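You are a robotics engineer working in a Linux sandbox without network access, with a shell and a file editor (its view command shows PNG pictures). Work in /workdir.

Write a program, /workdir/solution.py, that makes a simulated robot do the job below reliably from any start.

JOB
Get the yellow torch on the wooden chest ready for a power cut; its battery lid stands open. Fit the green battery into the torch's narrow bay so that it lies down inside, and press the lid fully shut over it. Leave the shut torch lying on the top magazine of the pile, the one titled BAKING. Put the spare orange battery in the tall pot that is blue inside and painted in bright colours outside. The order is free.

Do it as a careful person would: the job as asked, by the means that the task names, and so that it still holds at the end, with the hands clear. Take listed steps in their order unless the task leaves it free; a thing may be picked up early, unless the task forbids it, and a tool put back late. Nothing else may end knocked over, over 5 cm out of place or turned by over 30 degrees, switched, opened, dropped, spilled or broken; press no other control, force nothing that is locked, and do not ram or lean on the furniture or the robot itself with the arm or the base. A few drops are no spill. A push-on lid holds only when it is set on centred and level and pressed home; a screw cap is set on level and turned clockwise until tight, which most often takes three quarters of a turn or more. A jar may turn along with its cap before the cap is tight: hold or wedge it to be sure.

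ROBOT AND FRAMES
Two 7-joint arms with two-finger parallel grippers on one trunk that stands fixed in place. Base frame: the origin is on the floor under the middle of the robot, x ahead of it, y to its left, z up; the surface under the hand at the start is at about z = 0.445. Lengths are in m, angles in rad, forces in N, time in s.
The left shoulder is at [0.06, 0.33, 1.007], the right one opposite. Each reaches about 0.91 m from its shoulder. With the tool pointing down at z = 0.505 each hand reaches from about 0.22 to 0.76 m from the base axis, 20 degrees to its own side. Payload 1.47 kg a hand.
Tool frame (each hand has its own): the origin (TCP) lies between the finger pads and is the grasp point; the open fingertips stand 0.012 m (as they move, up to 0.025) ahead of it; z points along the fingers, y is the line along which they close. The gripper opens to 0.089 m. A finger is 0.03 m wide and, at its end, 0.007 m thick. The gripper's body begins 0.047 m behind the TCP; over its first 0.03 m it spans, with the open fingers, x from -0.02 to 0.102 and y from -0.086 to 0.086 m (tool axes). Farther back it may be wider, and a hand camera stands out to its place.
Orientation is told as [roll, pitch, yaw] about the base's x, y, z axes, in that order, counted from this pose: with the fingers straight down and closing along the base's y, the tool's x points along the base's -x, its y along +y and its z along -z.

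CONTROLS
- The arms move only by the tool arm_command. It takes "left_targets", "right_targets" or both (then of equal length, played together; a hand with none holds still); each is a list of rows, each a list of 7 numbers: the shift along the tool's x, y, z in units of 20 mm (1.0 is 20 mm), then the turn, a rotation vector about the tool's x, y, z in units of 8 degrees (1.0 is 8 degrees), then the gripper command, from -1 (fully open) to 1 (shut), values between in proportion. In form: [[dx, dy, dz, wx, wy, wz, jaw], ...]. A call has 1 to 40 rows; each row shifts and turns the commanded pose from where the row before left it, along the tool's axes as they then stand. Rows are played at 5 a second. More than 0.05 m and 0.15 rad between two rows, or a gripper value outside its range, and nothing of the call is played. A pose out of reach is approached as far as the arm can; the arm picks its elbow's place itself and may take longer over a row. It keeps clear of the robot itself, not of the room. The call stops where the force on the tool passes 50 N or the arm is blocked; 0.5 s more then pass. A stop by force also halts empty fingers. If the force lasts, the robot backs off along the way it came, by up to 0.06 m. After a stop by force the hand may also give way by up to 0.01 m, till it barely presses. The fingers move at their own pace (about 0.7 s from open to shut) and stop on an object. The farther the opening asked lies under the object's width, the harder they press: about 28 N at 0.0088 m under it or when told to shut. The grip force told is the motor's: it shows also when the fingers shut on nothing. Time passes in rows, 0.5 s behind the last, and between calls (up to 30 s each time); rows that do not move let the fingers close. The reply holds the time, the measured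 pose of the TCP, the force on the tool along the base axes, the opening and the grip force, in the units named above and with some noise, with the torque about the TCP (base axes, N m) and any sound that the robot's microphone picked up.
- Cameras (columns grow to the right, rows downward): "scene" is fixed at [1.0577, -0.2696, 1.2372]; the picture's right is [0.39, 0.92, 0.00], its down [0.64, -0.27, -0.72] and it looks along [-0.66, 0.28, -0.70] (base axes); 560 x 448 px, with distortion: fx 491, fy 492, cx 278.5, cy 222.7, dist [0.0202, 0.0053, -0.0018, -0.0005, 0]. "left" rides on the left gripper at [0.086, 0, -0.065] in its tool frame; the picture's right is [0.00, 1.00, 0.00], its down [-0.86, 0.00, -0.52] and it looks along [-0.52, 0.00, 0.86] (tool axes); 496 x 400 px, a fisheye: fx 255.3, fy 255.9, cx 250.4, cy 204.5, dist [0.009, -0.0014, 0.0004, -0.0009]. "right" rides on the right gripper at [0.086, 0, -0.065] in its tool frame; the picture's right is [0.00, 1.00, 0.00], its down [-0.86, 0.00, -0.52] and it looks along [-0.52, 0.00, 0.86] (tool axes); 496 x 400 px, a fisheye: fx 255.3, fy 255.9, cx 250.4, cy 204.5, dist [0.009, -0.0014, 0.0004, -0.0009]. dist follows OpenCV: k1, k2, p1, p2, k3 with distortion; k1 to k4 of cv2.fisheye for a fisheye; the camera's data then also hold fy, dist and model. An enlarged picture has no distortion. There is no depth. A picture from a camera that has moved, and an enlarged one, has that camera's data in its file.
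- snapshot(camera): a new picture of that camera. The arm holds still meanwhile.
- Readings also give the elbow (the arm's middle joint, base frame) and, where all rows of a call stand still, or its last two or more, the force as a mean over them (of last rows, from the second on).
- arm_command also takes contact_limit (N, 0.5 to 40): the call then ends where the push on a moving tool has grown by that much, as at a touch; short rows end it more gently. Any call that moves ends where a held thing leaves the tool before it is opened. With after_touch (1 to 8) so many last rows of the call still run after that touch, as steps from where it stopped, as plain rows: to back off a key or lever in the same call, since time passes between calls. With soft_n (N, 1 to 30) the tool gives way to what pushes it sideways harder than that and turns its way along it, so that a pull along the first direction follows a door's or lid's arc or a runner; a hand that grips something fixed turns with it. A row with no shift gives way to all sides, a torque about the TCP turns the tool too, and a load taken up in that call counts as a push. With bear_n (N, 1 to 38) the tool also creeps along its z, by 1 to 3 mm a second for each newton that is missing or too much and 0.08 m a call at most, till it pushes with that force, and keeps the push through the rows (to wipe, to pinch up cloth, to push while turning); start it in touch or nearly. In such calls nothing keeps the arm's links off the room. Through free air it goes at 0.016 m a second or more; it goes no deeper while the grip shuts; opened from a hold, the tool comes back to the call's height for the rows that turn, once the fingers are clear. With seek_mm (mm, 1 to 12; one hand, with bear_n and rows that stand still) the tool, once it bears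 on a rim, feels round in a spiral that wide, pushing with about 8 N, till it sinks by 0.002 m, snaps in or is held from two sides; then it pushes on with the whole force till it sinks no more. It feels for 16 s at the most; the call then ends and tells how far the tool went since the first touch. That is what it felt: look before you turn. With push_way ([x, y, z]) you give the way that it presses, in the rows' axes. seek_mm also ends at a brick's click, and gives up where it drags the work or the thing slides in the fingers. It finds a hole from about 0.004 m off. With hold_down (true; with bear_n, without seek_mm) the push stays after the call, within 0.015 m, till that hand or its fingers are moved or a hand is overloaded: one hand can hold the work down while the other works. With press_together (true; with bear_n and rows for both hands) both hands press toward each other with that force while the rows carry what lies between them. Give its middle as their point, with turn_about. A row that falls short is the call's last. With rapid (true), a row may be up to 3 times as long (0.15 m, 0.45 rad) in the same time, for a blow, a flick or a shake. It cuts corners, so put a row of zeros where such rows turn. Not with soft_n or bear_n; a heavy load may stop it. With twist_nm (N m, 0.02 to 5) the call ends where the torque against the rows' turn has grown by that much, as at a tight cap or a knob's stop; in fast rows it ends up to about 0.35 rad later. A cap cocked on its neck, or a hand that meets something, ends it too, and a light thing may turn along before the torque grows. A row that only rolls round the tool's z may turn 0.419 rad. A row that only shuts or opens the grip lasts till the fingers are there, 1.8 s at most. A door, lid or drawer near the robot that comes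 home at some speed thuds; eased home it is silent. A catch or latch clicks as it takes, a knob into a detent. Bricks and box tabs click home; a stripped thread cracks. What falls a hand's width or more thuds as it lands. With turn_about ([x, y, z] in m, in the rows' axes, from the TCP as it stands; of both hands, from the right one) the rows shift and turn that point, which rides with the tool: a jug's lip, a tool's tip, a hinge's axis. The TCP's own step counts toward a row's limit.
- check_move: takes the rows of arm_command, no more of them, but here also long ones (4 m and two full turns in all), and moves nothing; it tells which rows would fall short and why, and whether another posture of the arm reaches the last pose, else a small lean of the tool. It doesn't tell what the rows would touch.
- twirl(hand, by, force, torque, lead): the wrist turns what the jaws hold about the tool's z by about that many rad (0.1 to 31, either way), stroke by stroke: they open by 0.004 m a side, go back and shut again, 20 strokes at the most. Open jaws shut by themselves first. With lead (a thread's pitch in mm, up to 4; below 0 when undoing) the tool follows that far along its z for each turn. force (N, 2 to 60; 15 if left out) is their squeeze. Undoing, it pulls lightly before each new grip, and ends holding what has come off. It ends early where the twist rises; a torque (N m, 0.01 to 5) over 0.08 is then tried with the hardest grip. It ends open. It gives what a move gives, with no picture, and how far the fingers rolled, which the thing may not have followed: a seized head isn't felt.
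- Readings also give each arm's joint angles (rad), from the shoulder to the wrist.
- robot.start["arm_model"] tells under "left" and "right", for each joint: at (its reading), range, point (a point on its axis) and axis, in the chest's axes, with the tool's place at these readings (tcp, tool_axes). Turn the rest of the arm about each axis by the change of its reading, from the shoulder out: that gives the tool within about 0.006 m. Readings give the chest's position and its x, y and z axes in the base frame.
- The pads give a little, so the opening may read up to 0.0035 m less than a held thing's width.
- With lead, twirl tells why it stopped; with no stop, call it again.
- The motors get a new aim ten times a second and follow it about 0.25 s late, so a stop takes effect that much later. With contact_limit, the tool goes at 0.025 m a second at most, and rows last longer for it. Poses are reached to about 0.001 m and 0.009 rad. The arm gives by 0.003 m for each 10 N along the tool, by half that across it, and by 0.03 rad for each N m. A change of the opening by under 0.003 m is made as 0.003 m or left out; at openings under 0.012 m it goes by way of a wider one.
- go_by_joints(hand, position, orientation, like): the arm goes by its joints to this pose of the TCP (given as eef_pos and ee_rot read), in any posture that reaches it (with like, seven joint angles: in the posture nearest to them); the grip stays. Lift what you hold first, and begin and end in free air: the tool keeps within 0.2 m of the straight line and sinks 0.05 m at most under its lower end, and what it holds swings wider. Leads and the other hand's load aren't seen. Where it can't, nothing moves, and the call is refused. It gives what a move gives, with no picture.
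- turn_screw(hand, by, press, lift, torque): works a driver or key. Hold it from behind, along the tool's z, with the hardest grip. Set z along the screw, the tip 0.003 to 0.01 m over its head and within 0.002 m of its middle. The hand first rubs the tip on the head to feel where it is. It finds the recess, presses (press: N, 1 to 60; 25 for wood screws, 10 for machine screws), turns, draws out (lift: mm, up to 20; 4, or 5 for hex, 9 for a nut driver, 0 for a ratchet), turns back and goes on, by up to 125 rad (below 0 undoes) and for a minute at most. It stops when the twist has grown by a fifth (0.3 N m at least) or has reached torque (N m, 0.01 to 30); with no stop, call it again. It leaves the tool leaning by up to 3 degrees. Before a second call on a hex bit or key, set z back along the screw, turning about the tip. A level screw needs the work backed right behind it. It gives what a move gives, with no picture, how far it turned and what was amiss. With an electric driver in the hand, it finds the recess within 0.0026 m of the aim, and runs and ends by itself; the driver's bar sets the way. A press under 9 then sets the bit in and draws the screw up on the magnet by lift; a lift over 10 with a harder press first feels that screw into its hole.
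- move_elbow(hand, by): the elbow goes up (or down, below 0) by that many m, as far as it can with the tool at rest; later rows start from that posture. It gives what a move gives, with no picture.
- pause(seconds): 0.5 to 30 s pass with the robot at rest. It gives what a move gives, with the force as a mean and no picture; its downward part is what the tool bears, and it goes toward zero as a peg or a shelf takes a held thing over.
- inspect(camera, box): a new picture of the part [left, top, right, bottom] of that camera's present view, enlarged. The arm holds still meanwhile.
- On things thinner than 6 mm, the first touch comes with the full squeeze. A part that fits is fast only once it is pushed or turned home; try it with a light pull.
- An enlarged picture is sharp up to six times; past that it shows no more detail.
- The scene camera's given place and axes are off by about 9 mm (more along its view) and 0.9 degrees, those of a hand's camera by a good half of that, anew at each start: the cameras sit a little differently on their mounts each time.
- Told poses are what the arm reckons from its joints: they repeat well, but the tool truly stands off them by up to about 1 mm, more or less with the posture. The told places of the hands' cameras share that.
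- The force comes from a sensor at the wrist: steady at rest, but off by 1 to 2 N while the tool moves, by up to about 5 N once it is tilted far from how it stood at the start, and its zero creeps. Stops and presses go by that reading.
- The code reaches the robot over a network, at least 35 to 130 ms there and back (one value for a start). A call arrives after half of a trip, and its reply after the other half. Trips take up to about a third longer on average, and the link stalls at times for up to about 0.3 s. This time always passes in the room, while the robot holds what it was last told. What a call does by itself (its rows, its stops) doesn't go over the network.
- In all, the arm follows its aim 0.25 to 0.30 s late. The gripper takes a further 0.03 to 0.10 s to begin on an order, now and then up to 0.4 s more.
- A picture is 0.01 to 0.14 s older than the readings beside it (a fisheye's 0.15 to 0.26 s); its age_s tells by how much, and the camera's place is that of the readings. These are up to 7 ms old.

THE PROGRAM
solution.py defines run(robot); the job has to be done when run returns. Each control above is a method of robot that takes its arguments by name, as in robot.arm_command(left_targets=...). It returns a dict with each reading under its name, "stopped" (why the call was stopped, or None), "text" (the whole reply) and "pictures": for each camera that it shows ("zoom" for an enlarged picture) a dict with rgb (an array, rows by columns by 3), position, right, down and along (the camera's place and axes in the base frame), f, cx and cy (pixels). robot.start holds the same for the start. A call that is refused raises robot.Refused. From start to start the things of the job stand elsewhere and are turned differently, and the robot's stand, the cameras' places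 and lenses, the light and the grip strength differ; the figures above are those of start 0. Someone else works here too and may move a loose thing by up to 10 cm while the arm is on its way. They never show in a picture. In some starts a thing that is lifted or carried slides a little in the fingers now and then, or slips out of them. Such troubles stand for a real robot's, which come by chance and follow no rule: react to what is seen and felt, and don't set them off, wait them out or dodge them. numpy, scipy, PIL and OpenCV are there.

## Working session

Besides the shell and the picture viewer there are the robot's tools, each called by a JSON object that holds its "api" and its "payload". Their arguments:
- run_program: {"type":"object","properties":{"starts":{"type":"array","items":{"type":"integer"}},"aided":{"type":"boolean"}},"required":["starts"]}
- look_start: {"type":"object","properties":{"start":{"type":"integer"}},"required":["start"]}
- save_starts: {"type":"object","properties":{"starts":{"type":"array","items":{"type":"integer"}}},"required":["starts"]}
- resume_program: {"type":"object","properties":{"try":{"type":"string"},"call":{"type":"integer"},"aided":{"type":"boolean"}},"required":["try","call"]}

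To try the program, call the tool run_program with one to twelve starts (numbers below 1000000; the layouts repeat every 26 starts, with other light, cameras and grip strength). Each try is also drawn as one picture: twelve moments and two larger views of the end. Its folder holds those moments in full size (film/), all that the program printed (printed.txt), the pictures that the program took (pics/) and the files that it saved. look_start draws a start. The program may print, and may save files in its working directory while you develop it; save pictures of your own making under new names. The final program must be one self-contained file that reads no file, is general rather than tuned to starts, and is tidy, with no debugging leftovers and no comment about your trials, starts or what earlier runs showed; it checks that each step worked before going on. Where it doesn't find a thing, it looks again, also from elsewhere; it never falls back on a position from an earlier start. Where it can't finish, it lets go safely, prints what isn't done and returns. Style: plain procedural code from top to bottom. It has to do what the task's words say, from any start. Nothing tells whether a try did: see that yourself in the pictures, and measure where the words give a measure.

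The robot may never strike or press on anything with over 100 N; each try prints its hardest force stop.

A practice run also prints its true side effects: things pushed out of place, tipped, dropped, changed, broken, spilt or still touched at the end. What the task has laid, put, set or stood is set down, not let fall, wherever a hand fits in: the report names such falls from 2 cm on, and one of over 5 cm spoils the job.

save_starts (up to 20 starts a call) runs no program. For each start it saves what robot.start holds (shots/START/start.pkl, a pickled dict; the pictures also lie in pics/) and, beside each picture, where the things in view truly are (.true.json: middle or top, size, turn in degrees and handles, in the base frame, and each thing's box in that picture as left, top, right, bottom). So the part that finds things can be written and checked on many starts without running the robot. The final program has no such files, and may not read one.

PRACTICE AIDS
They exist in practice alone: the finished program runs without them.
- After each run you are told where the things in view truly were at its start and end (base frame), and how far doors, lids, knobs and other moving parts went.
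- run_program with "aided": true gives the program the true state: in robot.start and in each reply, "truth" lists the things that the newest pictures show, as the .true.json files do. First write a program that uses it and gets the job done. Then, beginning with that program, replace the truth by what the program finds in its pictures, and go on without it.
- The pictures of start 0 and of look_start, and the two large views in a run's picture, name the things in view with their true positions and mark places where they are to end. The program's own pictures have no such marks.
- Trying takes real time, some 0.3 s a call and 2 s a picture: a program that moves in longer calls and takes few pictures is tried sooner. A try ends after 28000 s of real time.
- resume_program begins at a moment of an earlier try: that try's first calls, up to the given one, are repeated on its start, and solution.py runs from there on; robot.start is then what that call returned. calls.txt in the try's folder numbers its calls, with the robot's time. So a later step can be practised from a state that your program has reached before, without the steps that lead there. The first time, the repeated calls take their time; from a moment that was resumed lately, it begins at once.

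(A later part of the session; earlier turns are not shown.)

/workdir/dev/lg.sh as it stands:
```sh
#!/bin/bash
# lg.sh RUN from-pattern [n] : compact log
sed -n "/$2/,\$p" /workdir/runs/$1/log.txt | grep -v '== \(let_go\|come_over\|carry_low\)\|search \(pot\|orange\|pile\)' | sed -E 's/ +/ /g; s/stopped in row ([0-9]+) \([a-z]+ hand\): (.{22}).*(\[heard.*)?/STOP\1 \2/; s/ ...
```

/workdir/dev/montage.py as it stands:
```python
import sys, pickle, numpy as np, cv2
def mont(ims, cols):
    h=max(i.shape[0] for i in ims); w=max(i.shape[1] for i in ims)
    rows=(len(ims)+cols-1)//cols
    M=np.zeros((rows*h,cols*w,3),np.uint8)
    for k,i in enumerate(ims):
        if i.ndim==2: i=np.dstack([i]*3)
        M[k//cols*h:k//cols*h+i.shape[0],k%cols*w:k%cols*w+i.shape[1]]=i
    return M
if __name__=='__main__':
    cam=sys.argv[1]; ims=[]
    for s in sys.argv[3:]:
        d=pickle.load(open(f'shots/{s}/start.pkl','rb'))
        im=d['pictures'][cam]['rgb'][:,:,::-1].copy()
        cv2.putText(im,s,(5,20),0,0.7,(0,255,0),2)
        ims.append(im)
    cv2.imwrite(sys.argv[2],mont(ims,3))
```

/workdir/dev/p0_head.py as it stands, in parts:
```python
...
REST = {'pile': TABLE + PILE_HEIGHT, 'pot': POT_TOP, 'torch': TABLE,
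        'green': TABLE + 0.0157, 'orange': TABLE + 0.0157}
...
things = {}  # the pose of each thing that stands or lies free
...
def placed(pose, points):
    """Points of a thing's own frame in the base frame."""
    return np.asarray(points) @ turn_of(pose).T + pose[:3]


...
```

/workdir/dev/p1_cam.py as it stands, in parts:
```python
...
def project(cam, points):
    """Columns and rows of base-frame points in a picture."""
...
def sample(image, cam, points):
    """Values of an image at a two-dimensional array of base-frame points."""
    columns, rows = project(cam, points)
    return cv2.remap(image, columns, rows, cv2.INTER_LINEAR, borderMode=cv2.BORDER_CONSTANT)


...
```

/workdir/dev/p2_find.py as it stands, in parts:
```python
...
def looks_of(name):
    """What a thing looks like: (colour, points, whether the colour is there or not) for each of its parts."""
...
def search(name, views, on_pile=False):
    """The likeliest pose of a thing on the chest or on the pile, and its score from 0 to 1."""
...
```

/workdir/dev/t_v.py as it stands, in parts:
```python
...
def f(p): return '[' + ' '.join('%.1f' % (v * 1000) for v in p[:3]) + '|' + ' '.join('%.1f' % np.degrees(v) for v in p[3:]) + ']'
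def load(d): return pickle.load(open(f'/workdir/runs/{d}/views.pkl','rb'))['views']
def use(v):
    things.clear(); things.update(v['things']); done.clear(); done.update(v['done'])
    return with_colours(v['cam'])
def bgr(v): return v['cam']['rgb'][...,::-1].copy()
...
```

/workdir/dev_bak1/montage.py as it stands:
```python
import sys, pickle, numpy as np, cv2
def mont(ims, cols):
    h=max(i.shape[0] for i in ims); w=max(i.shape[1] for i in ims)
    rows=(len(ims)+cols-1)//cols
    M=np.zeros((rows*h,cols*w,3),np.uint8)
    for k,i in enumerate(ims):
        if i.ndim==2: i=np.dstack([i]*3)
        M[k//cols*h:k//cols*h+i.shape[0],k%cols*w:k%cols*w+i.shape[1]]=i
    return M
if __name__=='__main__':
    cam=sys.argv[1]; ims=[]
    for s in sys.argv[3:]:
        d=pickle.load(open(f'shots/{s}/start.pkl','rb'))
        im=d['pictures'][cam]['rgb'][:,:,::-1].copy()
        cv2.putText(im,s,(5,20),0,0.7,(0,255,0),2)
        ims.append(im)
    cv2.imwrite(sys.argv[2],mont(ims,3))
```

```bash
cd /workdir && cat dev/t_plan.py dev/t_e.py dev/t_v.py; ls runs/017_start36
```

```text
import sys,json,time
exec(''.join(open(f'/workdir/dev/{f}.py').read() for f in ('p0_head','p1_cam','p2_find','p3_room','p4_look','p5_task')))
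def f(p): return '[' + ' '.join('%.0f' % (v * 1000) for v in p[:3]) + '|' + ' '.join('%.0f' % np.degrees(v) for v in p[3:]) + ']'
can_follow=lambda *a: True
make_way=lambda *a: None
def layout(s):
    th={}
    for c in ['scene','left','right']:
        for t in json.load(open(f'/workdir/shots/{s}/pics/000_{c}.true.json'))['things']: th[(t['name'],tuple(t.get('centre',t.get('top'))))]=t
    T={}
    b=['green','orange']
    for t in th.values():
        n={'magazine':'pile','painted pot':'pot','torch':'torch'}.get(t['name'])
        if t['name']=='rechargeable battery': n=b.pop()
        if n=='pile' and t['centre'][2]<.478: continue
        if n: T[n]=upright([*t['centre'][:2],REST[n]],np.radians(t['yaw']+90))
    return T
def reset(T):
    things.clear(); things.update(T); done.clear(); loads.clear()
    for h in SIDE: aim[h]=on_side(h,PARK); jaws[h]=OPEN
def graspable(name,turns):
    for in_hand,grip in G[turns]:
        pts=hand_points(grip_widths(name,in_hand)[1]); st=chained(things[name],grip)
        if any(in_reach(h,st,.005) for h in SIDE) and clearance(shaft(st),pts,[name])>.005: return True
    return False
G={2:grips_on('green',[0,np.pi]),4:grips_on('green',np.arange(4)*np.pi/2)}
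def crowded(rng,s,other,gap):
    T=layout(s); T.pop('orange'); reset(T); body=points_in(boxes_of('green'))*[1,1,.5]
    while True:
        p=upright([*(T[other][:2]+rng.uniform(-.2,.2,2)),REST['green']],rng.uniform(0,6.3))
        c=clearance([p],body,['green'])
        if 0.0005<c<gap and clearance([p],body,['green',other])>c and p[0]>.25: things['green']=p; return p
if __name__=='__main__':
  rng=np.random.default_rng(0); print(len(G[2]),len(G[4]))
  for other in ('torch','pot','pile'):
    for gap in (.005,.03):
        t=time.time(); r=[]
        for i in range(39):
            crowded(rng,i%13,other,gap); r.append(graspable('green',4))
        print(other,gap,np.mean(r).round(2),'%.0fs'%(time.time()-t))
"""true score vs best false score of a thing over all saved single views"""
import glob
exec(open('/workdir/dev/t_v.py').read().split("if __name__")[0])
def tpose(v,name):
    key={'pile':'magazine','pot':'painted pot','torch':'torch'}[name]
    c=[t for t in (v['truth'] or []) if t['name']==key]
    if not c: return None
    t=max(c,key=lambda t:t['centre'][2])
    return upright([*t['centre'][:2],REST[name] if name!='torch' else t['centre'][2]-.028],np.radians(t['yaw']+90))
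if __name__=='__main__':
    name=sys.argv[1]; rows=[]
    for d in sys.argv[2:]:
      for d in sorted(glob.glob(f'/workdir/runs/{d}*/views.pkl')):
        d=d.split('/')[-2]
        for v in load(d):
            if v['cam'].get('model')!='fisheye': continue
            T=tpose(v,name)
            if T is None: continue
            view=use(v); p,s=search(name,[view],T[2]>REST[name]+.02)
            e=relative(T,p); ok=np.linalg.norm(e[:2])<.02
            under=np.linalg.norm(v['pose'][:2]-T[:2])<.05
            rows.append((d,v['call'],ok,under,bool(v['loads']),s,e))
    for t,sel in (('under free',lambda r:r[3] and not r[4]),('under held',lambda r:r[3] and r[4])):
        print(t,' '.join('%s:%d=%.2f%s(%.0f,%.0f,%.0f)'%(r[0][1:].replace('_start','/'),r[1],r[5],'' if r[2] else 'X',*(r[6][:2]*1e3),np.degrees(r[6][3])) for r in rows if sel(r)))
    print('false',[(r[0],r[1],round(r[5],2)) for r in sorted(rows,key=lambda r:-r[5]) if not r[2]][:6])
    print('true others',np.round(sorted(r[5] for r in rows if r[2] and not r[3]),2))
    print('yaw wrong',[(r[0],r[1],round(r[5],2),round(np.degrees(r[6][3]))) for r in rows if r[2] and abs(r[6][3])>.15])
import sys,pickle,time
exec(''.join(open(f'/workdir/dev/{f}.py').read() for f in ('p0_head','p1_cam','p2_find','p3_room','p4_look','p5_task')))
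sys.path.insert(0,'/workdir/dev')
from montage import mont
def f(p): return '[' + ' '.join('%.1f' % (v * 1000) for v in p[:3]) + '|' + ' '.join('%.1f' % np.degrees(v) for v in p[3:]) + ']'
def load(d): return pickle.load(open(f'/workdir/runs/{d}/views.pkl','rb'))['views']
def use(v):
    things.clear(); things.update(v['things']); done.clear(); done.update(v['done'])
    return with_colours(v['cam'])
def bgr(v): return v['cam']['rgb'][...,::-1].copy()
def dots(im,cam,P,c=(0,0,255)):
    for x,y in zip(*project(cam,P)): cv2.circle(im,(int(round(x)),int(round(y))),1,c,-1)
def label(im,t): cv2.putText(im,str(t),(5,18),0,0.6,(0,255,0),2); return im
if __name__=='__main__':
    V=load(sys.argv[1]); calls=[int(a) for a in sys.argv[2:]]
    if not calls: print([(v['call'],'z' if v['cam'].get('model')!='fisheye' else '') for v in V])
    else: cv2.imwrite('/workdir/dev/m1.png',mont([label(bgr(v),v['call']) for v in V if v['call'] in calls],3))
calls.txt
film
film.png
log.txt
pics
printed.txt
solution.py
views.pkl
```

```bash
cd /workdir && dev/lg.sh 017_start36 '== fit_green' 60
```

```text
 229.4 == fit_green
 229.4 == relay torch
 229.4 plan torch ('right' '[6.9 2.4 34.0 | 0.0 -14.0 -6.0]' 'end' '[546.9 -80.0 480.1 | -0.0 0.0 -6.0]') 0.2s
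 229.4 == pick_up right torch
 232.5 #175 r n9 [572.4 -82.3 660.0 | 15.6 -14.2 -6.0] F [-0.5 -0.1 -0.5] w 0.0887 
 233.8 #177 truth r[0.535 -0.227 0.461]/-129.0/0 lid 100.0 t[0.569 -0.089 0.473]/-74.0/0 r[0.411 -0.184 0.465]/-119.0/65
 233.8 search green 1 0.99 [536.2 -224.8 460.7 | 321.1 0.0 0.0] err(-0.5 2.4 -0.3 | 0.1) tilt 0 0.1s
 233.8 search torch 1 0.89 [567.2 -88.8 445.0 | 14.1 0.0 0.0] err(-1.7 0.7 0.0 | -1.9) tilt 0 0.1s
 235.6 #178 r n3 [573.0 -84.5 563.1 | 14.3 -14.4 -6.2] F [-0.7 0.1 0.0] w 0.08 
 236.8 #180 truth r[0.535 -0.227 0.461]/-129.0/0 lid 100.0 t[0.569 -0.089 0.473]/-74.0/0 r[0.411 -0.184 0.465]/-119.0/65
 236.8 search green 1 0.74 [526.0 -216.7 460.7 | 142.0 0.0 0.0] err(-13.4 2.3 -0.3 | -179.0) tilt 0 0.1s
 236.8 search torch 1 0.86 [566.9 -87.7 445.0 | 15.9 0.0 0.0] err(-1.7 1.8 0.0 | -0.1) tilt 0 0.1s
 237.8 #181 r n1 [573.2 -82.8 548.8 | 15.7 -14.4 -6.3] F [-0.5 0.0 -0.1] w 0.08 
 237.8 == grasp right torch
 242.0 #182 r n18 [573.5 -84.8 478.4 | 15.7 -14.4 -6.3] F [-0.6 0.2 -0.2] w 0.08 
 243.6 #183 r n1 [574.9 -84.1 480.6 | 15.8 -14.0 -6.3] F [-1.0 -0.7 4.3] w 0.0608 
 243.6 !! grasp the fingers did not close on the torch
 243.6 !! pick_up the fingers did not close on the torch
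 243.6 !! relay the fingers did not close on the torch
 243.6 !! come_over_torch the fingers did not close on the torch
 243.6 !! fit_green the fingers did not close on the torch
 243.6 == take_stock
 245.1 #184 r n1 [575.4 -83.6 481.1 | 15.8 -13.6 -6.4] F [-0.3 0.0 -0.2] w 0.0812 
 246.7 #185 r n5 [572.8 -84.7 517.7 | 15.9 -14.1 -6.1] F [-0.9 -0.3 0.0] w 0.0812 
 248.3 #186 r n4 [573.0 -84.0 659.1 | 15.9 -14.1 -6.2] F [-0.8 0.0 -0.2] w 0.0812 
 250.8 #188 r n8 [439.7 -200.1 818.6 | -25.5 0.1 -0.3] F [-0.3 0.1 -0.1] w 0.0887 
 252.0 #190 truth r[0.535 -0.227 0.461]/-129.0/0 lid 100.0 t[0.571 -0.088 0.473]/-73.0/0 r[0.411 -0.184 0.465]/-119.0/65
 255.5 #192 r n14 [499.8 -0.5 719.4 | -108.5 0.3 -0.3] F [-0.1 -0.3 0.1] w 0.0887 
 256.7 #194 truth r[0.535 -0.227 0.461]/-129.0/0 lid 100.0 t[0.571 -0.088 0.473]/-73.0/0 r[0.411 -0.184 0.465]/-119.0/65
 260.4 #196 r n15 [560.1 -169.8 769.7 | -200.3 -0.1 0.2] F [-0.3 0.0 0.0] w 0.0887 
 261.6 #198 truth r[0.535 -0.227 0.461]/-129.0/0 lid 100.0 t[0.571 -0.088 0.473]/-73.0/0 r[0.411 -0.184 0.465]/-119.0/65
 264.7 #200 r n12 [460.4 -240.3 709.0 | -269.3 -0.2 0.2] F [-0.2 0.2 0.2] w 0.0887 
 265.9 #202 truth r[0.535 -0.227 0.461]/-129.0/0 lid 100.0 t[0.571 -0.088 0.473]/-73.0/0 r[0.411 -0.184 0.465]/-119.0/65
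 265.9 search torch 4 0.82 [568.4 -86.7 445.0 | 16.4 0.0 0.0] err(-2.1 1.9 0.0 | -0.6) tilt 0 0.2s
 265.9 search green 4 0.96 [533.6 -226.6 460.7 | 320.6 0.0 0.0] err(-1.4 -0.6 -0.3 | -0.4) tilt 0 0.2s
 265.9 == fit_green
 265.9 == relay torch
 265.9 plan torch ('right' '[6.9 2.4 34.0 | 0.0 -14.0 -6.0]' 'end' '[566.9 -80.0 480.1 | -0.0 0.0 -6.0]') 0.2s
 265.9 == pick_up right torch
 275.5 #205 r n40 [574.2 -82.5 659.0 | 16.6 -14.3 -6.0] F [-0.4 -0.5 -0.3] w 0.0887 
 276.3 #206 r n1 [574.4 -82.7 658.5 | 16.5 -14.3 -6.0] F [-0.7 -0.1 -0.1] w 0.0887 
 277.5 #208 truth r[0.535 -0.227 0.461]/-129.0/0 lid 100.0 t[0.571 -0.088 0.473]/-73.0/0 r[0.411 -0.184 0.465]/-119.0/65
 277.5 search green 1 1.00 [536.0 -225.3 460.7 | 319.7 0.0 0.0] err(-0.3 1.9 -0.3 | -1.3) tilt 0 0.1s
 277.5 search torch 1 0.90 [568.3 -87.0 445.0 | 15.9 0.0 0.0] err(-2.3 1.7 0.0 | -1.1) tilt 0 0.1s
 279.1 #209 r n3 [574.0 -84.0 562.5 | 15.8 -14.1 -6.1] F [-0.6 -0.1 -0.6] w 0.08 
 280.3 #211 truth r[0.535 -0.227 0.461]/-129.0/0 lid 100.0 t[0.571 -0.088 0.473]/-73.0/0 r[0.411 -0.184 0.465]/-119.0/65
 280.3 search green 1 0.77 [526.2 -217.2 460.7 | 142.0 0.0 0.0] err(-13.1 2.1 -0.3 | -179.0) tilt 0 0.1s
 280.3 search torch 1 0.86 [568.7 -86.6 445.0 | 15.9 0.0 0.0] err(-1.8 2.1 0.0 | -1.1) tilt 0 0.1s
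 281.5 #212 r n1 [575.1 -81.3 548.4 | 16.4 -14.1 -6.0] F [-0.5 0.0 -0.1] w 0.08 
 281.5 == grasp right torch
 284.7 #213 r n18 [575.8 -81.6 507.5 | 16.4 -14.2 -6.0] F [-0.7 0.0 1.1] w 0.08 STOP13 the force on the tool 
 284.7 !! grasp the fingers met something beside the torch
 284.7 !! pick_up the fingers met something beside the torch
 284.7 !! relay the fingers met something beside the torch
 284.7 !! come_over_torch the fingers met something beside the torch
 284.7 !! fit_green the fingers met something beside the torch
 284.7 == take_stock
 285.5 #214 r n1 [575.8 -81.7 507.6 | 16.3 -14.2 -6.0] F [-0.5 0.2 0.8] w 0.08 
 287.1 #215 r n5 [574.7 -82.6 546.5 | 16.4 -14.1 -6.0] F [-0.3 -0.3 -0.4] w 0.08 
 288.5 #216 r n3 [574.9 -82.3 659.7 | 16.5 -14.1 -6.0] F [-0.4 -0.1 -0.2] w 0.08 
```

```bash
cd /workdir && grep -h "plan torch\|!! grasp\|w 0.06\|w 0.05[5-9]" runs/017_start28/log.txt | cut -c1-160 | head -30; echo; cat runs/017_start37/printed.txt; grep -n "!!\|check:" runs/017_start37/log.txt | head -8 | cut -c1-400
```

```text
 121.4   plan torch ('right', '[6.9 -2.4 34.0 | -0.0 14.0 -6.0]', 'end', '[474.0 -63.5 480.1 | -150.0 0.0 -6.0]') 0.3s
 138.6    #94 r n1 [303.0 -57.6 480.6 | -138.2 13.9 -5.7] F [-0.1, -1.8, 7.9] w 0.0603 
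 138.6 !! grasp the fingers did not close on the torch
 164.2   plan torch ('right', '[6.9 -2.4 34.0 | -0.0 14.0 -6.0]', 'end', '[474.0 -63.5 480.1 | -150.0 0.0 -6.0]') 0.3s
 181.5    #124 r n1 [302.9 -58.6 480.6 | -138.7 13.7 -5.9] F [0.6, -1.0, 5.6] w 0.0603 
 181.5 !! grasp the fingers did not close on the torch
 207.5   plan torch ('right', '[6.9 -2.4 34.0 | -0.0 14.0 -6.0]', 'end', '[474.0 -63.5 480.1 | -150.0 0.0 -6.0]') 0.3s
 224.6    #155 r n1 [303.3 -56.8 480.4 | -139.7 13.5 -6.0] F [-0.2, -0.9, 5.1] w 0.0603 
 224.6 !! grasp the fingers did not close on the torch
 249.9   plan torch ('right', '[6.9 -2.4 34.0 | -0.0 14.0 -6.0]', 'end', '[474.0 -63.5 480.1 | -150.0 0.0 -6.0]') 0.3s
 266.7    #185 r n1 [303.2 -56.5 481.6 | -140.3 13.5 -5.8] F [0.0, -1.2, 5.9] w 0.0603 
 266.7 !! grasp the fingers did not close on the torch
 291.7   plan torch ('right', '[6.9 -2.4 34.0 | -0.0 14.0 -6.0]', 'end', '[474.0 -63.5 480.1 | -150.0 0.0 -6.0]') 0.3s
 415.1   plan torch ('left', '[8.0 0.0 31.6 | -0.0 0.0 0.0]', 'end', '[430.2 191.1 514.1 | 210.0 0.0 0.0]') 0.0s
 430.6    #303 l n1 [339.2 -110.0 476.4 | 204.2 0.1 0.0] F [-0.3, 0.4, 0.6] w 0.0551 
 432.3    #304 l n4 [339.4 -110.1 501.5 | 204.2 0.0 -0.1] F [-0.1, 0.0, -2.3] w 0.0551 
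 437.9    #306 l n24 [430.1 191.8 539.1 | 209.8 0.2 0.0] F [-0.4, 0.0, -2.3] w 0.0551 

fit_green: the right hand finds no way
fit_green: the right hand fell short
fit_green: the right hand fell short
fit_green: the right hand fell short
fit_green: the right hand fell short
fit_green: the right hand fell short
fit_green: the right hand fell short
fit_green: the right hand fell short
done: ['orange']
69:  92.3    #68 check: right hand would fall short: row 8 (row 8: joint 1, 7 at its end (1 is at the shoulder); short by 0.063 m and 0.017 rad; another posture of the arm reaches the last pose)
70:  92.3    #69 check: right hand would fall short: row 8 (row 8: joint 1, 7 at its end (1 is at the shoulder); short by 0.063 m and 0.017 rad; another posture of the arm reaches the last pose)
71:  92.3    #70 check: right hand would fall short: row 8 (row 8: joint 1, 7 at its end (1 is at the shoulder); short by 0.063 m and 0.017 rad; another posture of the arm reaches the last pose)
72:  92.3    #71 check: right hand would fall short: row 8 (row 8: joint 1, 7 at its end (1 is at the shoulder); short by 0.075 m and 0.017 rad; another posture of the arm reaches the last pose)
108: 131.4    #101 check: right hand would fall short: row 2 (row 2: joint 2, 7 at its end (1 is at the shoulder); short by 0.008 m and 0.052 rad; another posture of the arm reaches the last pose)
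109: 131.4    #102 check: right hand would fall short: row 2, 3, 4 (row 2: joint 2, 7 at its end (1 is at the shoulder); short by 0.086 m and 0.087 rad; another posture of the arm reaches the last pose)
110: 131.4 !! come_over_torch the right hand finds no way
111: 131.4 !! fit_green the right hand finds no way
```

View /workdir/runs/017_start36/film.png

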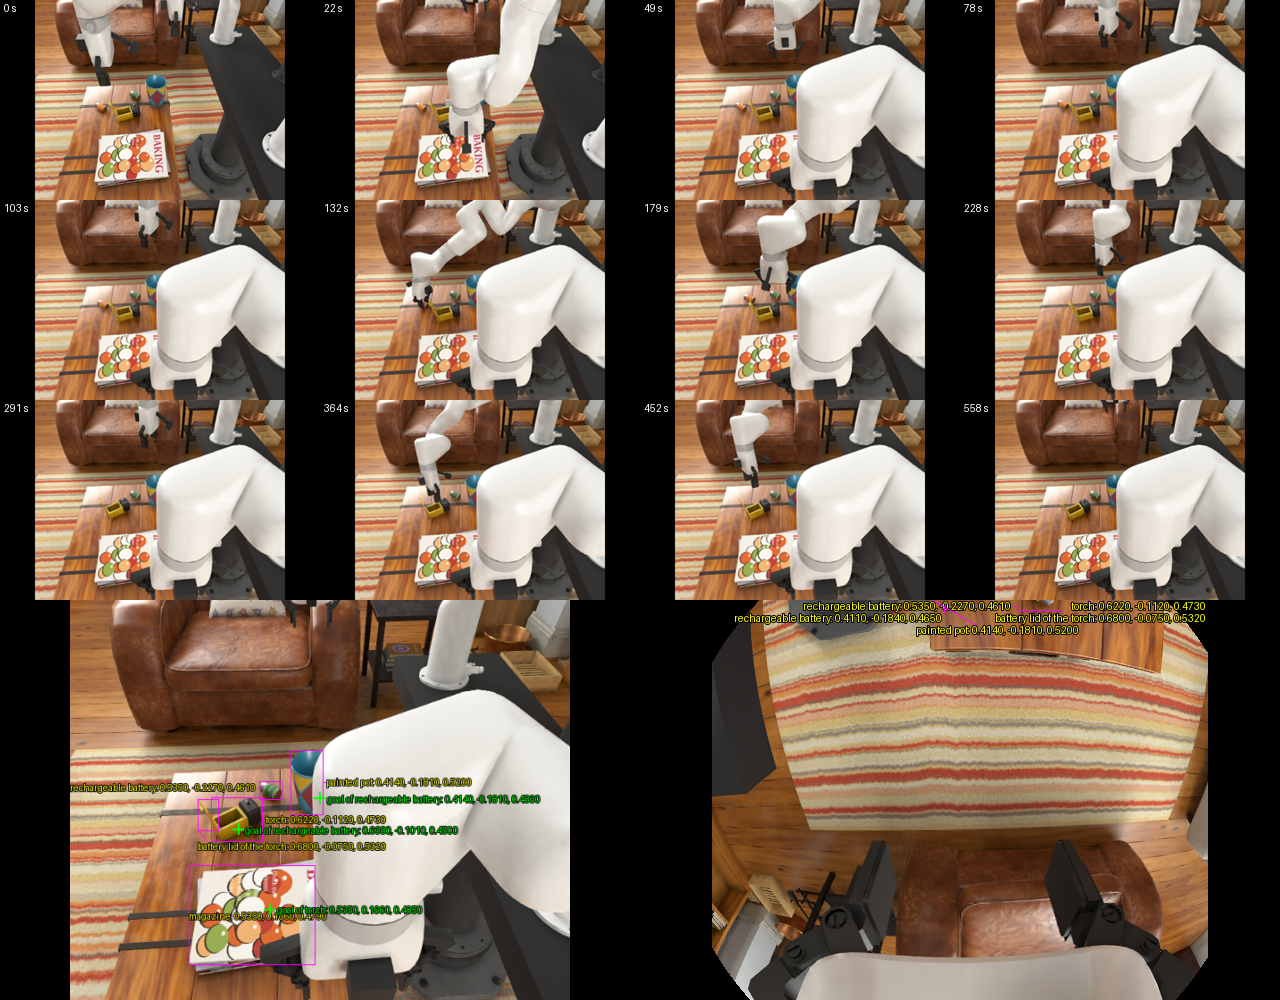

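```bash
cd /workdir && sed -n '60,135p' runs/017_start37/log.txt | grep -v 'search\|truth\|fit ' | cut -c1-210; sed -n '98,108p' runs/017_start37/calls.txt | cut -c1-200
```

```text
  86.9 == come_over_torch
  91.1    #64 r n17 [467.0 -148.9 659.8 | -287.8 0.1 -0.1] F [-0.1, 0.0, 0.2] w 0.0888 
  92.3 == green_on_torch right
  92.3 == set_in_bay
  92.3    #68 check: right hand would fall short: row 8 (row 8: joint 1, 7 at its end (1 is at the shoulder); short by 0.063 m and 0.017 rad; another posture of the arm reaches the last pose)
  92.3    #69 check: right hand would fall short: row 8 (row 8: joint 1, 7 at its end (1 is at the shoulder); short by 0.063 m and 0.017 rad; another posture of the arm reaches the last pose)
  92.3    #70 check: right hand would fall short: row 8 (row 8: joint 1, 7 at its end (1 is at the shoulder); short by 0.063 m and 0.017 rad; another posture of the arm reaches the last pose)
  92.3    #71 check: right hand would fall short: row 8 (row 8: joint 1, 7 at its end (1 is at the shoulder); short by 0.075 m and 0.017 rad; another posture of the arm reaches the last pose)
  92.3   plan green ('right', '[-1.4 0.0 13.5 | -0.0 0.0 -6.0]', 'end', '[462.5 -162.9 511.1 | -287.6 0.0 -6.0]') 0.0s
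  92.3 == pick_up right green
  98.7    #74 r n25 [652.1 -134.6 660.3 | -120.0 0.2 -6.0] F [0.0, 0.1, 0.1] w 0.0888 
 101.6    #77 r n4 [653.8 -136.3 533.4 | -120.1 0.1 -6.0] F [-0.2, -0.1, -0.1] w 0.05 
 103.9    #81 r n1 [653.9 -136.1 520.2 | -120.6 0.3 -5.9] F [0.2, -0.2, 0.4] w 0.05 
 103.9 == grasp right green
 106.9    #82 r n12 [653.2 -136.1 474.6 | -120.5 0.0 -6.0] F [0.1, 0.0, -0.1] w 0.05 
 108.0    #83 r n1 [653.2 -136.2 474.7 | -120.5 0.1 -6.1] F [0.4, 0.1, 0.0] w 0.0328 
 109.4    #84 r n4 [653.6 -136.5 499.4 | -120.5 0.1 -6.0] F [0.1, -0.1, -0.9] w 0.0328 
 109.4 == carry_low right
 118.4    #86 r n40 [485.3 -189.5 590.0 | -272.1 -0.1 -5.9] F [0.1, -0.1, -1.0] w 0.0328 
 119.9    #87 r n5 [463.0 -162.8 606.6 | -287.8 -0.0 -6.0] F [-0.1, -0.3, -0.9] w 0.0328 
 122.3    #91 r n2 [463.7 -160.8 542.5 | -287.8 0.1 -6.3] F [0.1, -0.3, -0.6] w 0.0328 
 124.7    #95 r n2 [463.6 -159.6 520.4 | -287.8 0.1 -6.3] F [0.1, -0.3, -0.8] w 0.0328 
 125.5    #96 r n1 [463.1 -160.0 521.0 | -287.8 0.1 -6.3] F [-0.1, -0.2, -0.7] w 0.0328 
 127.3    #97 r n6 [463.7 -160.5 513.3 | -287.8 0.1 -6.4] F [-1.0, -1.5, 4.6] w 0.0328 
 127.3 lever 0.02 0.004504564525819049 5.3
 127.3 == let_go right
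 128.7    #98 r n1 [463.6 -160.6 513.3 | -287.8 0.1 -6.3] F [0.2, -0.1, 0.0] w 0.0416 
 130.2    #99 r n5 [463.2 -160.6 550.6 | -287.7 0.1 -6.4] F [-0.1, -0.3, -0.2] w 0.0416 
 131.4    #100 r n3 [462.8 -161.2 660.4 | -287.8 0.1 -6.5] F [0.1, -0.2, 0.0] w 0.0416 
 131.4 == come_over_torch
 131.4    #101 check: right hand would fall short: row 2 (row 2: joint 2, 7 at its end (1 is at the shoulder); short by 0.008 m and 0.052 rad; another posture of the arm reaches the last pose)
 131.4    #102 check: right hand would fall short: row 2, 3, 4 (row 2: joint 2, 7 at its end (1 is at the shoulder); short by 0.086 m and 0.087 rad; another posture of the arm reaches the last pose)
 131.4 !! come_over_torch the right hand finds no way
 131.4 !! fit_green the right hand finds no way
 131.4 == take_stock
 140.2    #104 r n38 [440.6 -199.9 820.5 | -25.8 -0.1 0.2] F [-0.3, -0.1, -0.2] w 0.0888 
 144.8    #108 r n14 [500.8 0.1 720.1 | -108.8 -0.2 -0.3] F [0.1, -0.1, 0.1] w 0.0888 
 149.6    #112 r n15 [560.3 -170.3 769.8 | -200.5 0.0 0.0] F [-0.1, 0.1, -0.2] w 0.0888 
 153.9    #116 r n12 [460.2 -240.2 709.9 | -269.6 -0.1 -0.1] F [0.0, -0.1, 0.1] w 0.0888 
 155.1 == fit_green
 155.1 == come_over_torch
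 157.2    #120 r n5 [466.9 -149.4 659.7 | -286.4 0.2 0.0] F [0.0, -0.2, 0.0] w 0.0888 
 158.3 == green_on_torch right
 158.3 == press right
 160.0    #124 r n1 [467.2 -149.8 659.9 | -286.4 0.1 0.0] F [-0.1, -0.4, -0.1] w 0.0 
 162.0    #125 r n3 [462.5 -163.7 552.5 | -288.5 0.3 -0.2] F [0.0, -0.1, 0.1] w 0.0 
 164.0    #126 r n17 [462.9 -163.4 538.6 | -288.5 0.2 -0.2] F [-0.1, -0.3, -0.1] w 0.0 stopped in row 7 (right hand): the force on the tool changed by as much as was asked; the 
 172.2    #127 r n40 [463.8 -163.5 505.1 | -288.5 0.3 -0.2] F [0.2, -0.3, 1.2] w 0.0 stopped in row 38 (right hand): the force on the tool changed by as much as was asked; the
98 128.7 s arm_command
99 130.2 s arm_command
100 131.4 s arm_command
101 131.5 s check_move
102 131.5 s check_move
103 131.6 s check_move
104 140.2 s arm_command
105 141.3 s pause
106 141.4 s snapshot
107 141.4 s check_move
108 144.8 s arm_command
```

```bash
cd /workdir && python -c "
import pickle,numpy as np
s=pickle.load(open('shots/0/start.pkl','rb'))
m=s['arm_model']
for h in m:
    print(h)
    if isinstance(m[h],dict):
        for k,v in m[h].items(): print('  ',k,v)
    else: print(m[h])
" | cut -c1-900
```

```text
left
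   at [-0.56217, 0.61418, 0.88645, 1.8387, -0.57282, 0.96761, -2.56581]
   range [[-3.05433, 3.05433], [-2.02458, 2.05949], [-3.05433, 3.05433], [-0.05236, 3.15905], [-3.05433, 3.05433], [-1.65806, 3.10669], [-3.05433, 3.05433]]
   point [[0.06, 0.33, 0.0], [0.06, 0.33, 0.0], [0.2029, 0.42, 0.2395], [0.2475, 0.4, 0.2203], [0.5379, 0.2618, 0.0795], [0.5379, 0.2618, 0.0795], [0.6017, 0.2204, -0.0175]]
   axis [[0.0, 0.0, -1.0], [-0.533, 0.8461, 0.0], [-0.4876, -0.3072, -0.8173], [0.1988, 0.8724, -0.4465], [-0.6907, 0.448, 0.5677], [0.5439, 0.8391, -0.0004], [0.0007, 0.0, 1.0]]
   slides [False, False, False, False, False, False, False]
   tcp [0.6016, 0.2204, -0.1673]
   tool_axes [[-1.0, -0.0006, 0.0007], [-0.0006, 1.0, 0.0], [-0.0007, 0.0, -1.0]]
right
   at [-0.73356, 0.58887, 1.11195, 2.05094, -0.6716, 0.92607, -2.3932]
   range [[-3.05433, 3.05433], [-2.02458, 2.05949], [-3.05433, 3.05433], [-0.05236, 3.15905], [-3.05433, 3.05433], [-1.65806, 3.10669], [-3.05433, 3.05433]]
   point [[0.06, -0.33, 0.0], [0.06, -0.33, 0.0], [0.1809, -0.4389, 0.2437], [0.2268, -0.4169, 0.2307], [0.4866, -0.2413, 0.0728], [0.4866, -0.2413, 0.0728], [0.5421, -0.1896, -0.0243]]
   axis [[0.0, 0.0, 1.0], [0.6695, 0.7428, 0.0], [0.4126, -0.3718, 0.8316], [-0.2573, 0.8282, 0.4979], [0.5845, 0.5437, -0.6023], [-0.6803, 0.733, 0.0015], [-0.0023, 0.0, -1.0]]
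   slides [False, False, False, False, False, False, False]
   tcp [0.5417, -0.1896, -0.1741]
   tool_axes [[-1.0, 0.0002, 0.0023], [0.0002, 1.0, 0.0], [-0.0023, 0.0, -1.0]]
```

```bash
cd /workdir && sed -n '/== shut_lid/,$p' runs/017_start34/log.txt | grep -v 'search \(pot\|orange\|pile\|green\)' | head -22 | cut -c1-200; echo; grep -n -B8 '!! pick_up the orange is not' runs/017_start28/log.txt | cut -c1-220
```

```text
 185.5 == shut_lid
 185.5 == come_over_torch
 187.3    #133 r n3 [673.0 -182.8 659.2 | -64.2 0.1 -0.2] F [0.3, 0.3, 0.1] w 0.0888 
 188.5    #135 truth r[0.671, -0.169, 0.466]/-154.0/0 lid 100.0 t[0.659, -0.152, 0.473]/-154.0/0 r[0.386, -0.02, 0.465]/-121.0/72 p[0.385, -0.021, 0.52]/30.0/0
 188.5   search torch 1  0.95 [659.5 -150.4 445.0 | 295.8 0.0 0.0] err(-1.2 1.2 0.0 | -0.2) tilt 0 0.1s
 190.0    #136 r n1 [673.0 -182.5 659.4 | -64.2 0.1 -0.2] F [0.2, 0.0, 0.2] w 0.0 
 192.4    #137 r n9 [707.8 -249.8 564.9 | -64.2 0.1 -0.1] F [0.6, 0.3, 0.0] w 0.0 
 198.0    #138 r n25 [670.2 -172.6 536.6 | -64.2 0.1 -0.2] F [0.2, -0.1, 0.3] w 0.0 
 199.6    #139 r n4 [670.9 -172.6 659.8 | -64.2 0.1 -0.2] F [0.0, 0.2, 0.2] w 0.0 
 199.6 == come_over_torch
 201.4    #141 r n3 [675.0 -182.4 659.5 | -64.2 0.1 -0.1] F [0.3, 0.2, -0.1] w 0.0888 
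 202.6    #143 truth r[0.671, -0.169, 0.466]/-154.0/0 lid 20.8 t[0.659, -0.152, 0.473]/-154.0/0 r[0.386, -0.02, 0.465]/-121.0/72 p[0.385, -0.021, 0.52]/30.0/0
 202.6   search torch 1  0.63 [658.2 -150.5 445.0 | 293.9 0.0 0.0] err(-1.7 -0.1 0.0 | -2.1) tilt 0 0.1s
 202.6   search torch 1 pile 0.00 [0.0 0.0 482.5 | 0.0 0.0 0.0] err(-425.5 -525.7 37.5 | 64.0) tilt 0 0.0s
 202.6 !! come_over_torch the torch is not where it was
 202.6 !! shut_lid the torch is not where it was
 202.6 == take_stock
 205.3    #145 r n10 [439.7 -200.1 818.9 | -25.9 0.2 0.0] F [0.4, 0.0, 0.1] w 0.0888 
 206.5    #147 truth r[0.671, -0.169, 0.466]/-154.0/0 lid 20.8 t[0.659, -0.152, 0.473]/-154.0/0 r[0.386, -0.02, 0.465]/-121.0/72 p[0.385, -0.021, 0.52]/30.0/0
 210.0    #149 r n14 [499.9 0.0 719.5 | -109.0 0.2 -0.1] F [0.2, 0.0, 0.0] w 0.0888 
 211.1    #151 truth r[0.671, -0.169, 0.466]/-154.0/0 lid 20.8 t[0.659, -0.152, 0.473]/-154.0/0 r[0.386, -0.02, 0.465]/-121.0/72 p[0.385, -0.021, 0.52]/30.0/0
 214.8    #153 r n15 [560.5 -170.0 769.6 | -200.6 -0.2 0.2] F [0.4, 0.1, 0.0] w 0.0888 

27-  48.3 == pot_orange
28-  48.3   plan orange ('right', '[0.0 0.0 13.5 | -0.0 0.0 0.0]', 'end', '[348.1 -289.8 569.0 | 0.0 0.0 0.0]') 0.0s
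29-  48.3 == pick_up right orange
30-  60.4    #39 r n38 [522.6 -160.9 660.0 | -8.2 0.1 0.0] F [0.3, -0.2, 0.1] w 0.0888 
31-  61.6    #41 truth r[0.616, -0.262, 0.461]/138.0/0 lid 100.0 t[0.307, -0.058, 0.473]/132.0/0 r[0.523, -0.157, 0.461]/-97.0/0 p[0.349, -0.289, 0.52]/-77.0/0
32-  61.6   search green 1  0.91 [614.0 -261.4 460.7 | 229.7 0.0 0.0] err(0.9 -1.9 -0.3 | 1.7) tilt 0 0.1s
33-  61.6   search orange 1  0.71 [520.9 -160.5 460.7 | -8.4 0.0 0.0] err(-1.6 -3.7 -0.3 | -1.4) tilt 0 0.1s
34-  61.6   search orange 1 pile 0.15 [604.0 115.3 498.2 | 160.8 0.0 0.0] err(47.2 280.2 37.2 | 167.8) tilt 0 0.0s
35:  61.6 !! pick_up the orange is not where it was
```

```bash
cd /workdir && cat > dev/t_y.py <<'E'
exec(open('/workdir/dev/t_v.py').read().split("if __name__")[0])
def parts(name,view,pose):
    o=[]
    for colour,points,present in looks_of(name):
        values,seen=cv2.split(sample(view['stacks'][colour],view,placed(pose,points)[None]))
        o.append('%s%s %.2f/%.2f'%(colour,'' if present else '!',values.mean()/max(seen.mean(),.01),seen.mean()))
    return '  '.join(o)
ims=[]
for a in sys.argv[1:]:
    d,c,name=a.split(':')
    v=[v for v in load(d) if v['call']==int(c)][0]; view=use(v)
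    p,s=search(name,[view]); print(a,f(p),round(s,2),parts(name,view,p))
    im=bgr(v); x,y=project(view,p[:3]); x=int(np.clip(x,80,416));y=int(np.clip(y,80,320))
    c=cv2.resize(im[y-80:y+80,x-80:x+80],None,fx=3,fy=3,interpolation=cv2.INTER_CUBIC)
    for colour,points,present in looks_of(name):
        for u,w in zip(*project(view,placed(p,points))): cv2.circle(c,(int((u-x+80.5)*3),int((w-y+80.5)*3)),1,(0,0,255) if present else (255,0,0),-1)
    ims.append(c)
cv2.imwrite('/workdir/dev/m1.png',np.hstack(ims))
E
python dev/t_y.py 017_start34:135:torch 017_start34:143:torch 017_start28:41:orange
```

```text
017_start34:135:torch [659.5 -150.4 445.0|295.8 0.0 0.0] 0.95 yellow 0.91/1.00  yellow 0.93/1.00  black 0.98/1.00  black 0.97/1.00  yellow! 0.04/1.00
017_start34:143:torch [658.2 -150.5 445.0|293.9 0.0 0.0] 0.63 yellow 0.46/1.00  yellow 0.26/1.00  black 0.99/1.00  black 0.93/1.00  yellow! 0.16/1.00
017_start28:41:orange [520.9 -160.5 460.7|-8.4 0.0 0.0] 0.71 orange 1.00/1.00  stripe 0.37/1.00  stripe 0.50/1.00  silver 1.00/1.00  silver! 0.00/1.00
```

View /workdir/dev/m1.png

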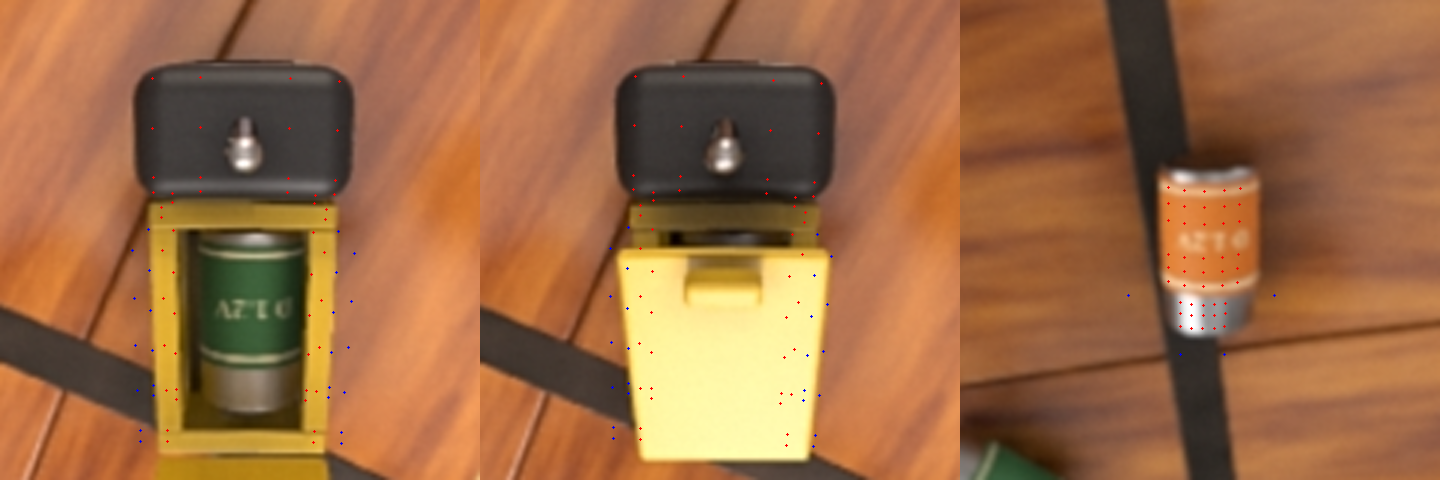

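```bash
cd /workdir && for s in 26 27 28 31 34 36 37 38; do f=runs/017_start$s/log.txt; echo -n "$s mounts: "; grep mount $f | awk '{printf "%s ",$NF}'; for n in pile pot torch green orange; do echo -n " $n "; grep "search $n [48] " $f | head -1 | awk '{printf "%s",$5}'; done; echo -n " lever "; grep lever $f | awk '{printf "%.4f/%.1f ",$4,$5}'; echo; done
for s in 26 27 28 31 38 34 37; do f=runs/017_start$s/log.txt; echo "-- $s"; awk '/== press/{p=1;n=0} p&&/stopped|heard/{print} /== (come|lay|shut|take)/{p=0}' $f | sed -E 's/ +/ /g; s/stopped in row ([0-9]+) \([a-z]+ hand\): (.{22}).*(\[heard.*\])/S \3/; s/stopped in row.*//' | awk '{printf "z%s F%s%s; ", $7, $15, (/click/?"*":"")}'; echo; done
```

```text
26 mounts: 607 591  pile 0.65 pot 0.99 torch 0.90 green 0.99 orange 0.96 lever 0.0082/6.1 
27 mounts: 1002 973  pile 0.66 pot 0.93 torch 0.89 green 0.98 orange 0.98 lever -0.0101/4.7 
28 mounts: 719 817  pile 0.64 pot 0.99 torch 0.82 green 0.89 orange 0.82 lever -0.0069/3.1 
31 mounts: 605 516  pile 0.64 pot 0.91 torch 0.92 green 0.82 orange 0.77 lever -0.0334/9.1 0.0052/7.3 
34 mounts: 511 1069  pile 0.65 pot 0.94 torch 0.80 green 0.94 orange 0.96 lever -0.0048/4.8 
36 mounts: 380 399  pile 0.61 pot 0.95 torch 0.86 green 0.96 orange 0.96 lever 
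37 mounts: 733 995  pile 0.64 pot 0.68 torch 0.89 green 0.88 orange 0.79 lever 0.0045/5.3 
38 mounts: 684 699  pile 0.63 pot 0.97 torch 0.91 green 0.91 orange 0.95 lever -0.0040/3.2 
-- 26
z540.2 F0.4]; z507.3 F2.2]; z529.4 F1.6]; z525.3 F1.0]; 
-- 27
z539.3 F0.5]; z506.2 F1.7]; z529.7 F1.8]; z525.7 F1.2]; 
-- 28
z537.2 F0.2]; z506.0 F1.2]; z529.1 F2.4]; z525.1 F2.2]; 
-- 31
z541.8 F-0.4]; z505.8 F1.4]; z529.3 F1.2]; z525.2 F3.1]; 
-- 38
z539.4 F0.0]; z506.4 F0.8]; z529.6 F2.0]; z525.8 F2.5]; 
-- 34
z537.6 F0.3]; z505.5 F1.5]; 
-- 37
z538.6 F-0.1]; z505.1 F1.2]; 
```

```bash
cd /workdir && cat > dev/t_s.py <<'E'
"""true vs false scores over 4-view surveys"""
import glob
exec(open('/workdir/dev/t_v.py').read().split("if __name__")[0])
_like=likeness
def run_one(name,views):
    global likeness
    likeness=_like; p,s=search(name,views)
    def masked(n,v,spots,level): return _like(n,v,spots,level)*(np.linalg.norm(spots[:,:2]-p[:2],axis=1)>(.05 if name in('green','orange') else .1))
    likeness=masked; q,t=search(name,views); q2,t2=search(name,views,True) if name not in('pot','pile') else (0,0); likeness=_like
    return s,t,t2
for d in sys.argv[1:]:
  for d in sorted(glob.glob(f'/workdir/runs/{d}*/views.pkl')):
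    d=d.split('/')[-2]; V=[v for v in load(d) if v['pose'][0]>5][:8]
    if len(V)<8: continue
    o=[]
    for vs in (V[:4],V[4:]):
        views=[use(v) for v in vs]; things['pile']=search('pile',views)[0]
        o.append(' '.join('%s %.2f/%.2f/%.2f'%(n[:2],*run_one(n,views)) for n in REST))
    print(d[-2:],' | '.join(o).replace('0.','.').replace('/.00',''))
E
python dev/t_s.py 017 016
```

```text
26 pi .65/.48 po .22/.22 to .85/.35/.13 gr .89 or .90/.54/.55 | pi .44/.40 po .99/.15 to .90/.29/.19 gr .98 or .94/.50/.42
27 pi .66/.53 po .20/.15 to .89/.40/.21 gr .95 or .92/.52/.54 | pi .29/.24 po .93/.12 to .71/.31 gr .93 or .98/.46/.35
28 pi .64/.55 po .14/.13 to .77/.37/.20 gr .62 or .76/.55/.60 | pi .45/.38 po .99/.20 to .78/.56 gr .89 or .82/.51/.62
31 pi .64/.55 po .25/.18 to .92/.19/.08 gr .57 or .60/.53/.57 | pi .42/.41 po .91/.25 to .83/.41/.23 gr .82 or .77/.42/.49
34 pi .65/.50 po .80/.19 to .73/.29/.17 gr .68 or .96/.43/.53 | pi .39/.36 po .94/.20 to .78/.34 gr .94 or .85/.51/.48
36 pi .61/.43 po .25/.18 to .86/.22/.26 gr .60 or .52/.47/.58 | pi .57/.47 po .95/.19 to .82/.29/.05 gr .96 or .96/.45/.56
37 pi .64/.51 po .37/.19 to .69/.34/.09 gr .72 or .48/.44/.58 | pi .42/.33 po .68/.24 to .89/.45/.31 gr .88 or .79/.48/.59
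38 pi .63/.49 po .84/.18 to .82/.28/.15 gr .88 or .79/.40/.54 | pi .34/.33 po .97/.23 to .89/.36/.27 gr .91/.30 or .95/.46/.37
t3 pi .66/.47 po .25/.19 to .90/.56/.10 gr .90 or .61/.48/.56 | pi .37/.35 po .98/.18 to .69/.38/.36 gr .80 or .89/.45/.31
t4 pi .64/.46 po .72/.17 to .84/.42/.12 gr .92 or .58/.47/.61 | pi .40/.34 po .90/.23 to .89/.37/.37 gr .96 or .90/.45/.33
t7 pi .65/.50 po .25/.17 to .89/.30/.08 gr .87 or .50/.43/.54 | pi .36/.32 po .97/.15 to .84/.46/.34 gr .72 or .90/.42/.37
t9 pi .62/.52 po .54/.17 to .92/.30/.18 gr .46/.26 or .42/.34/.53 | pi .49/.39 po .85/.25 to .87/.46/.19 gr .94 or .92/.49/.61
```

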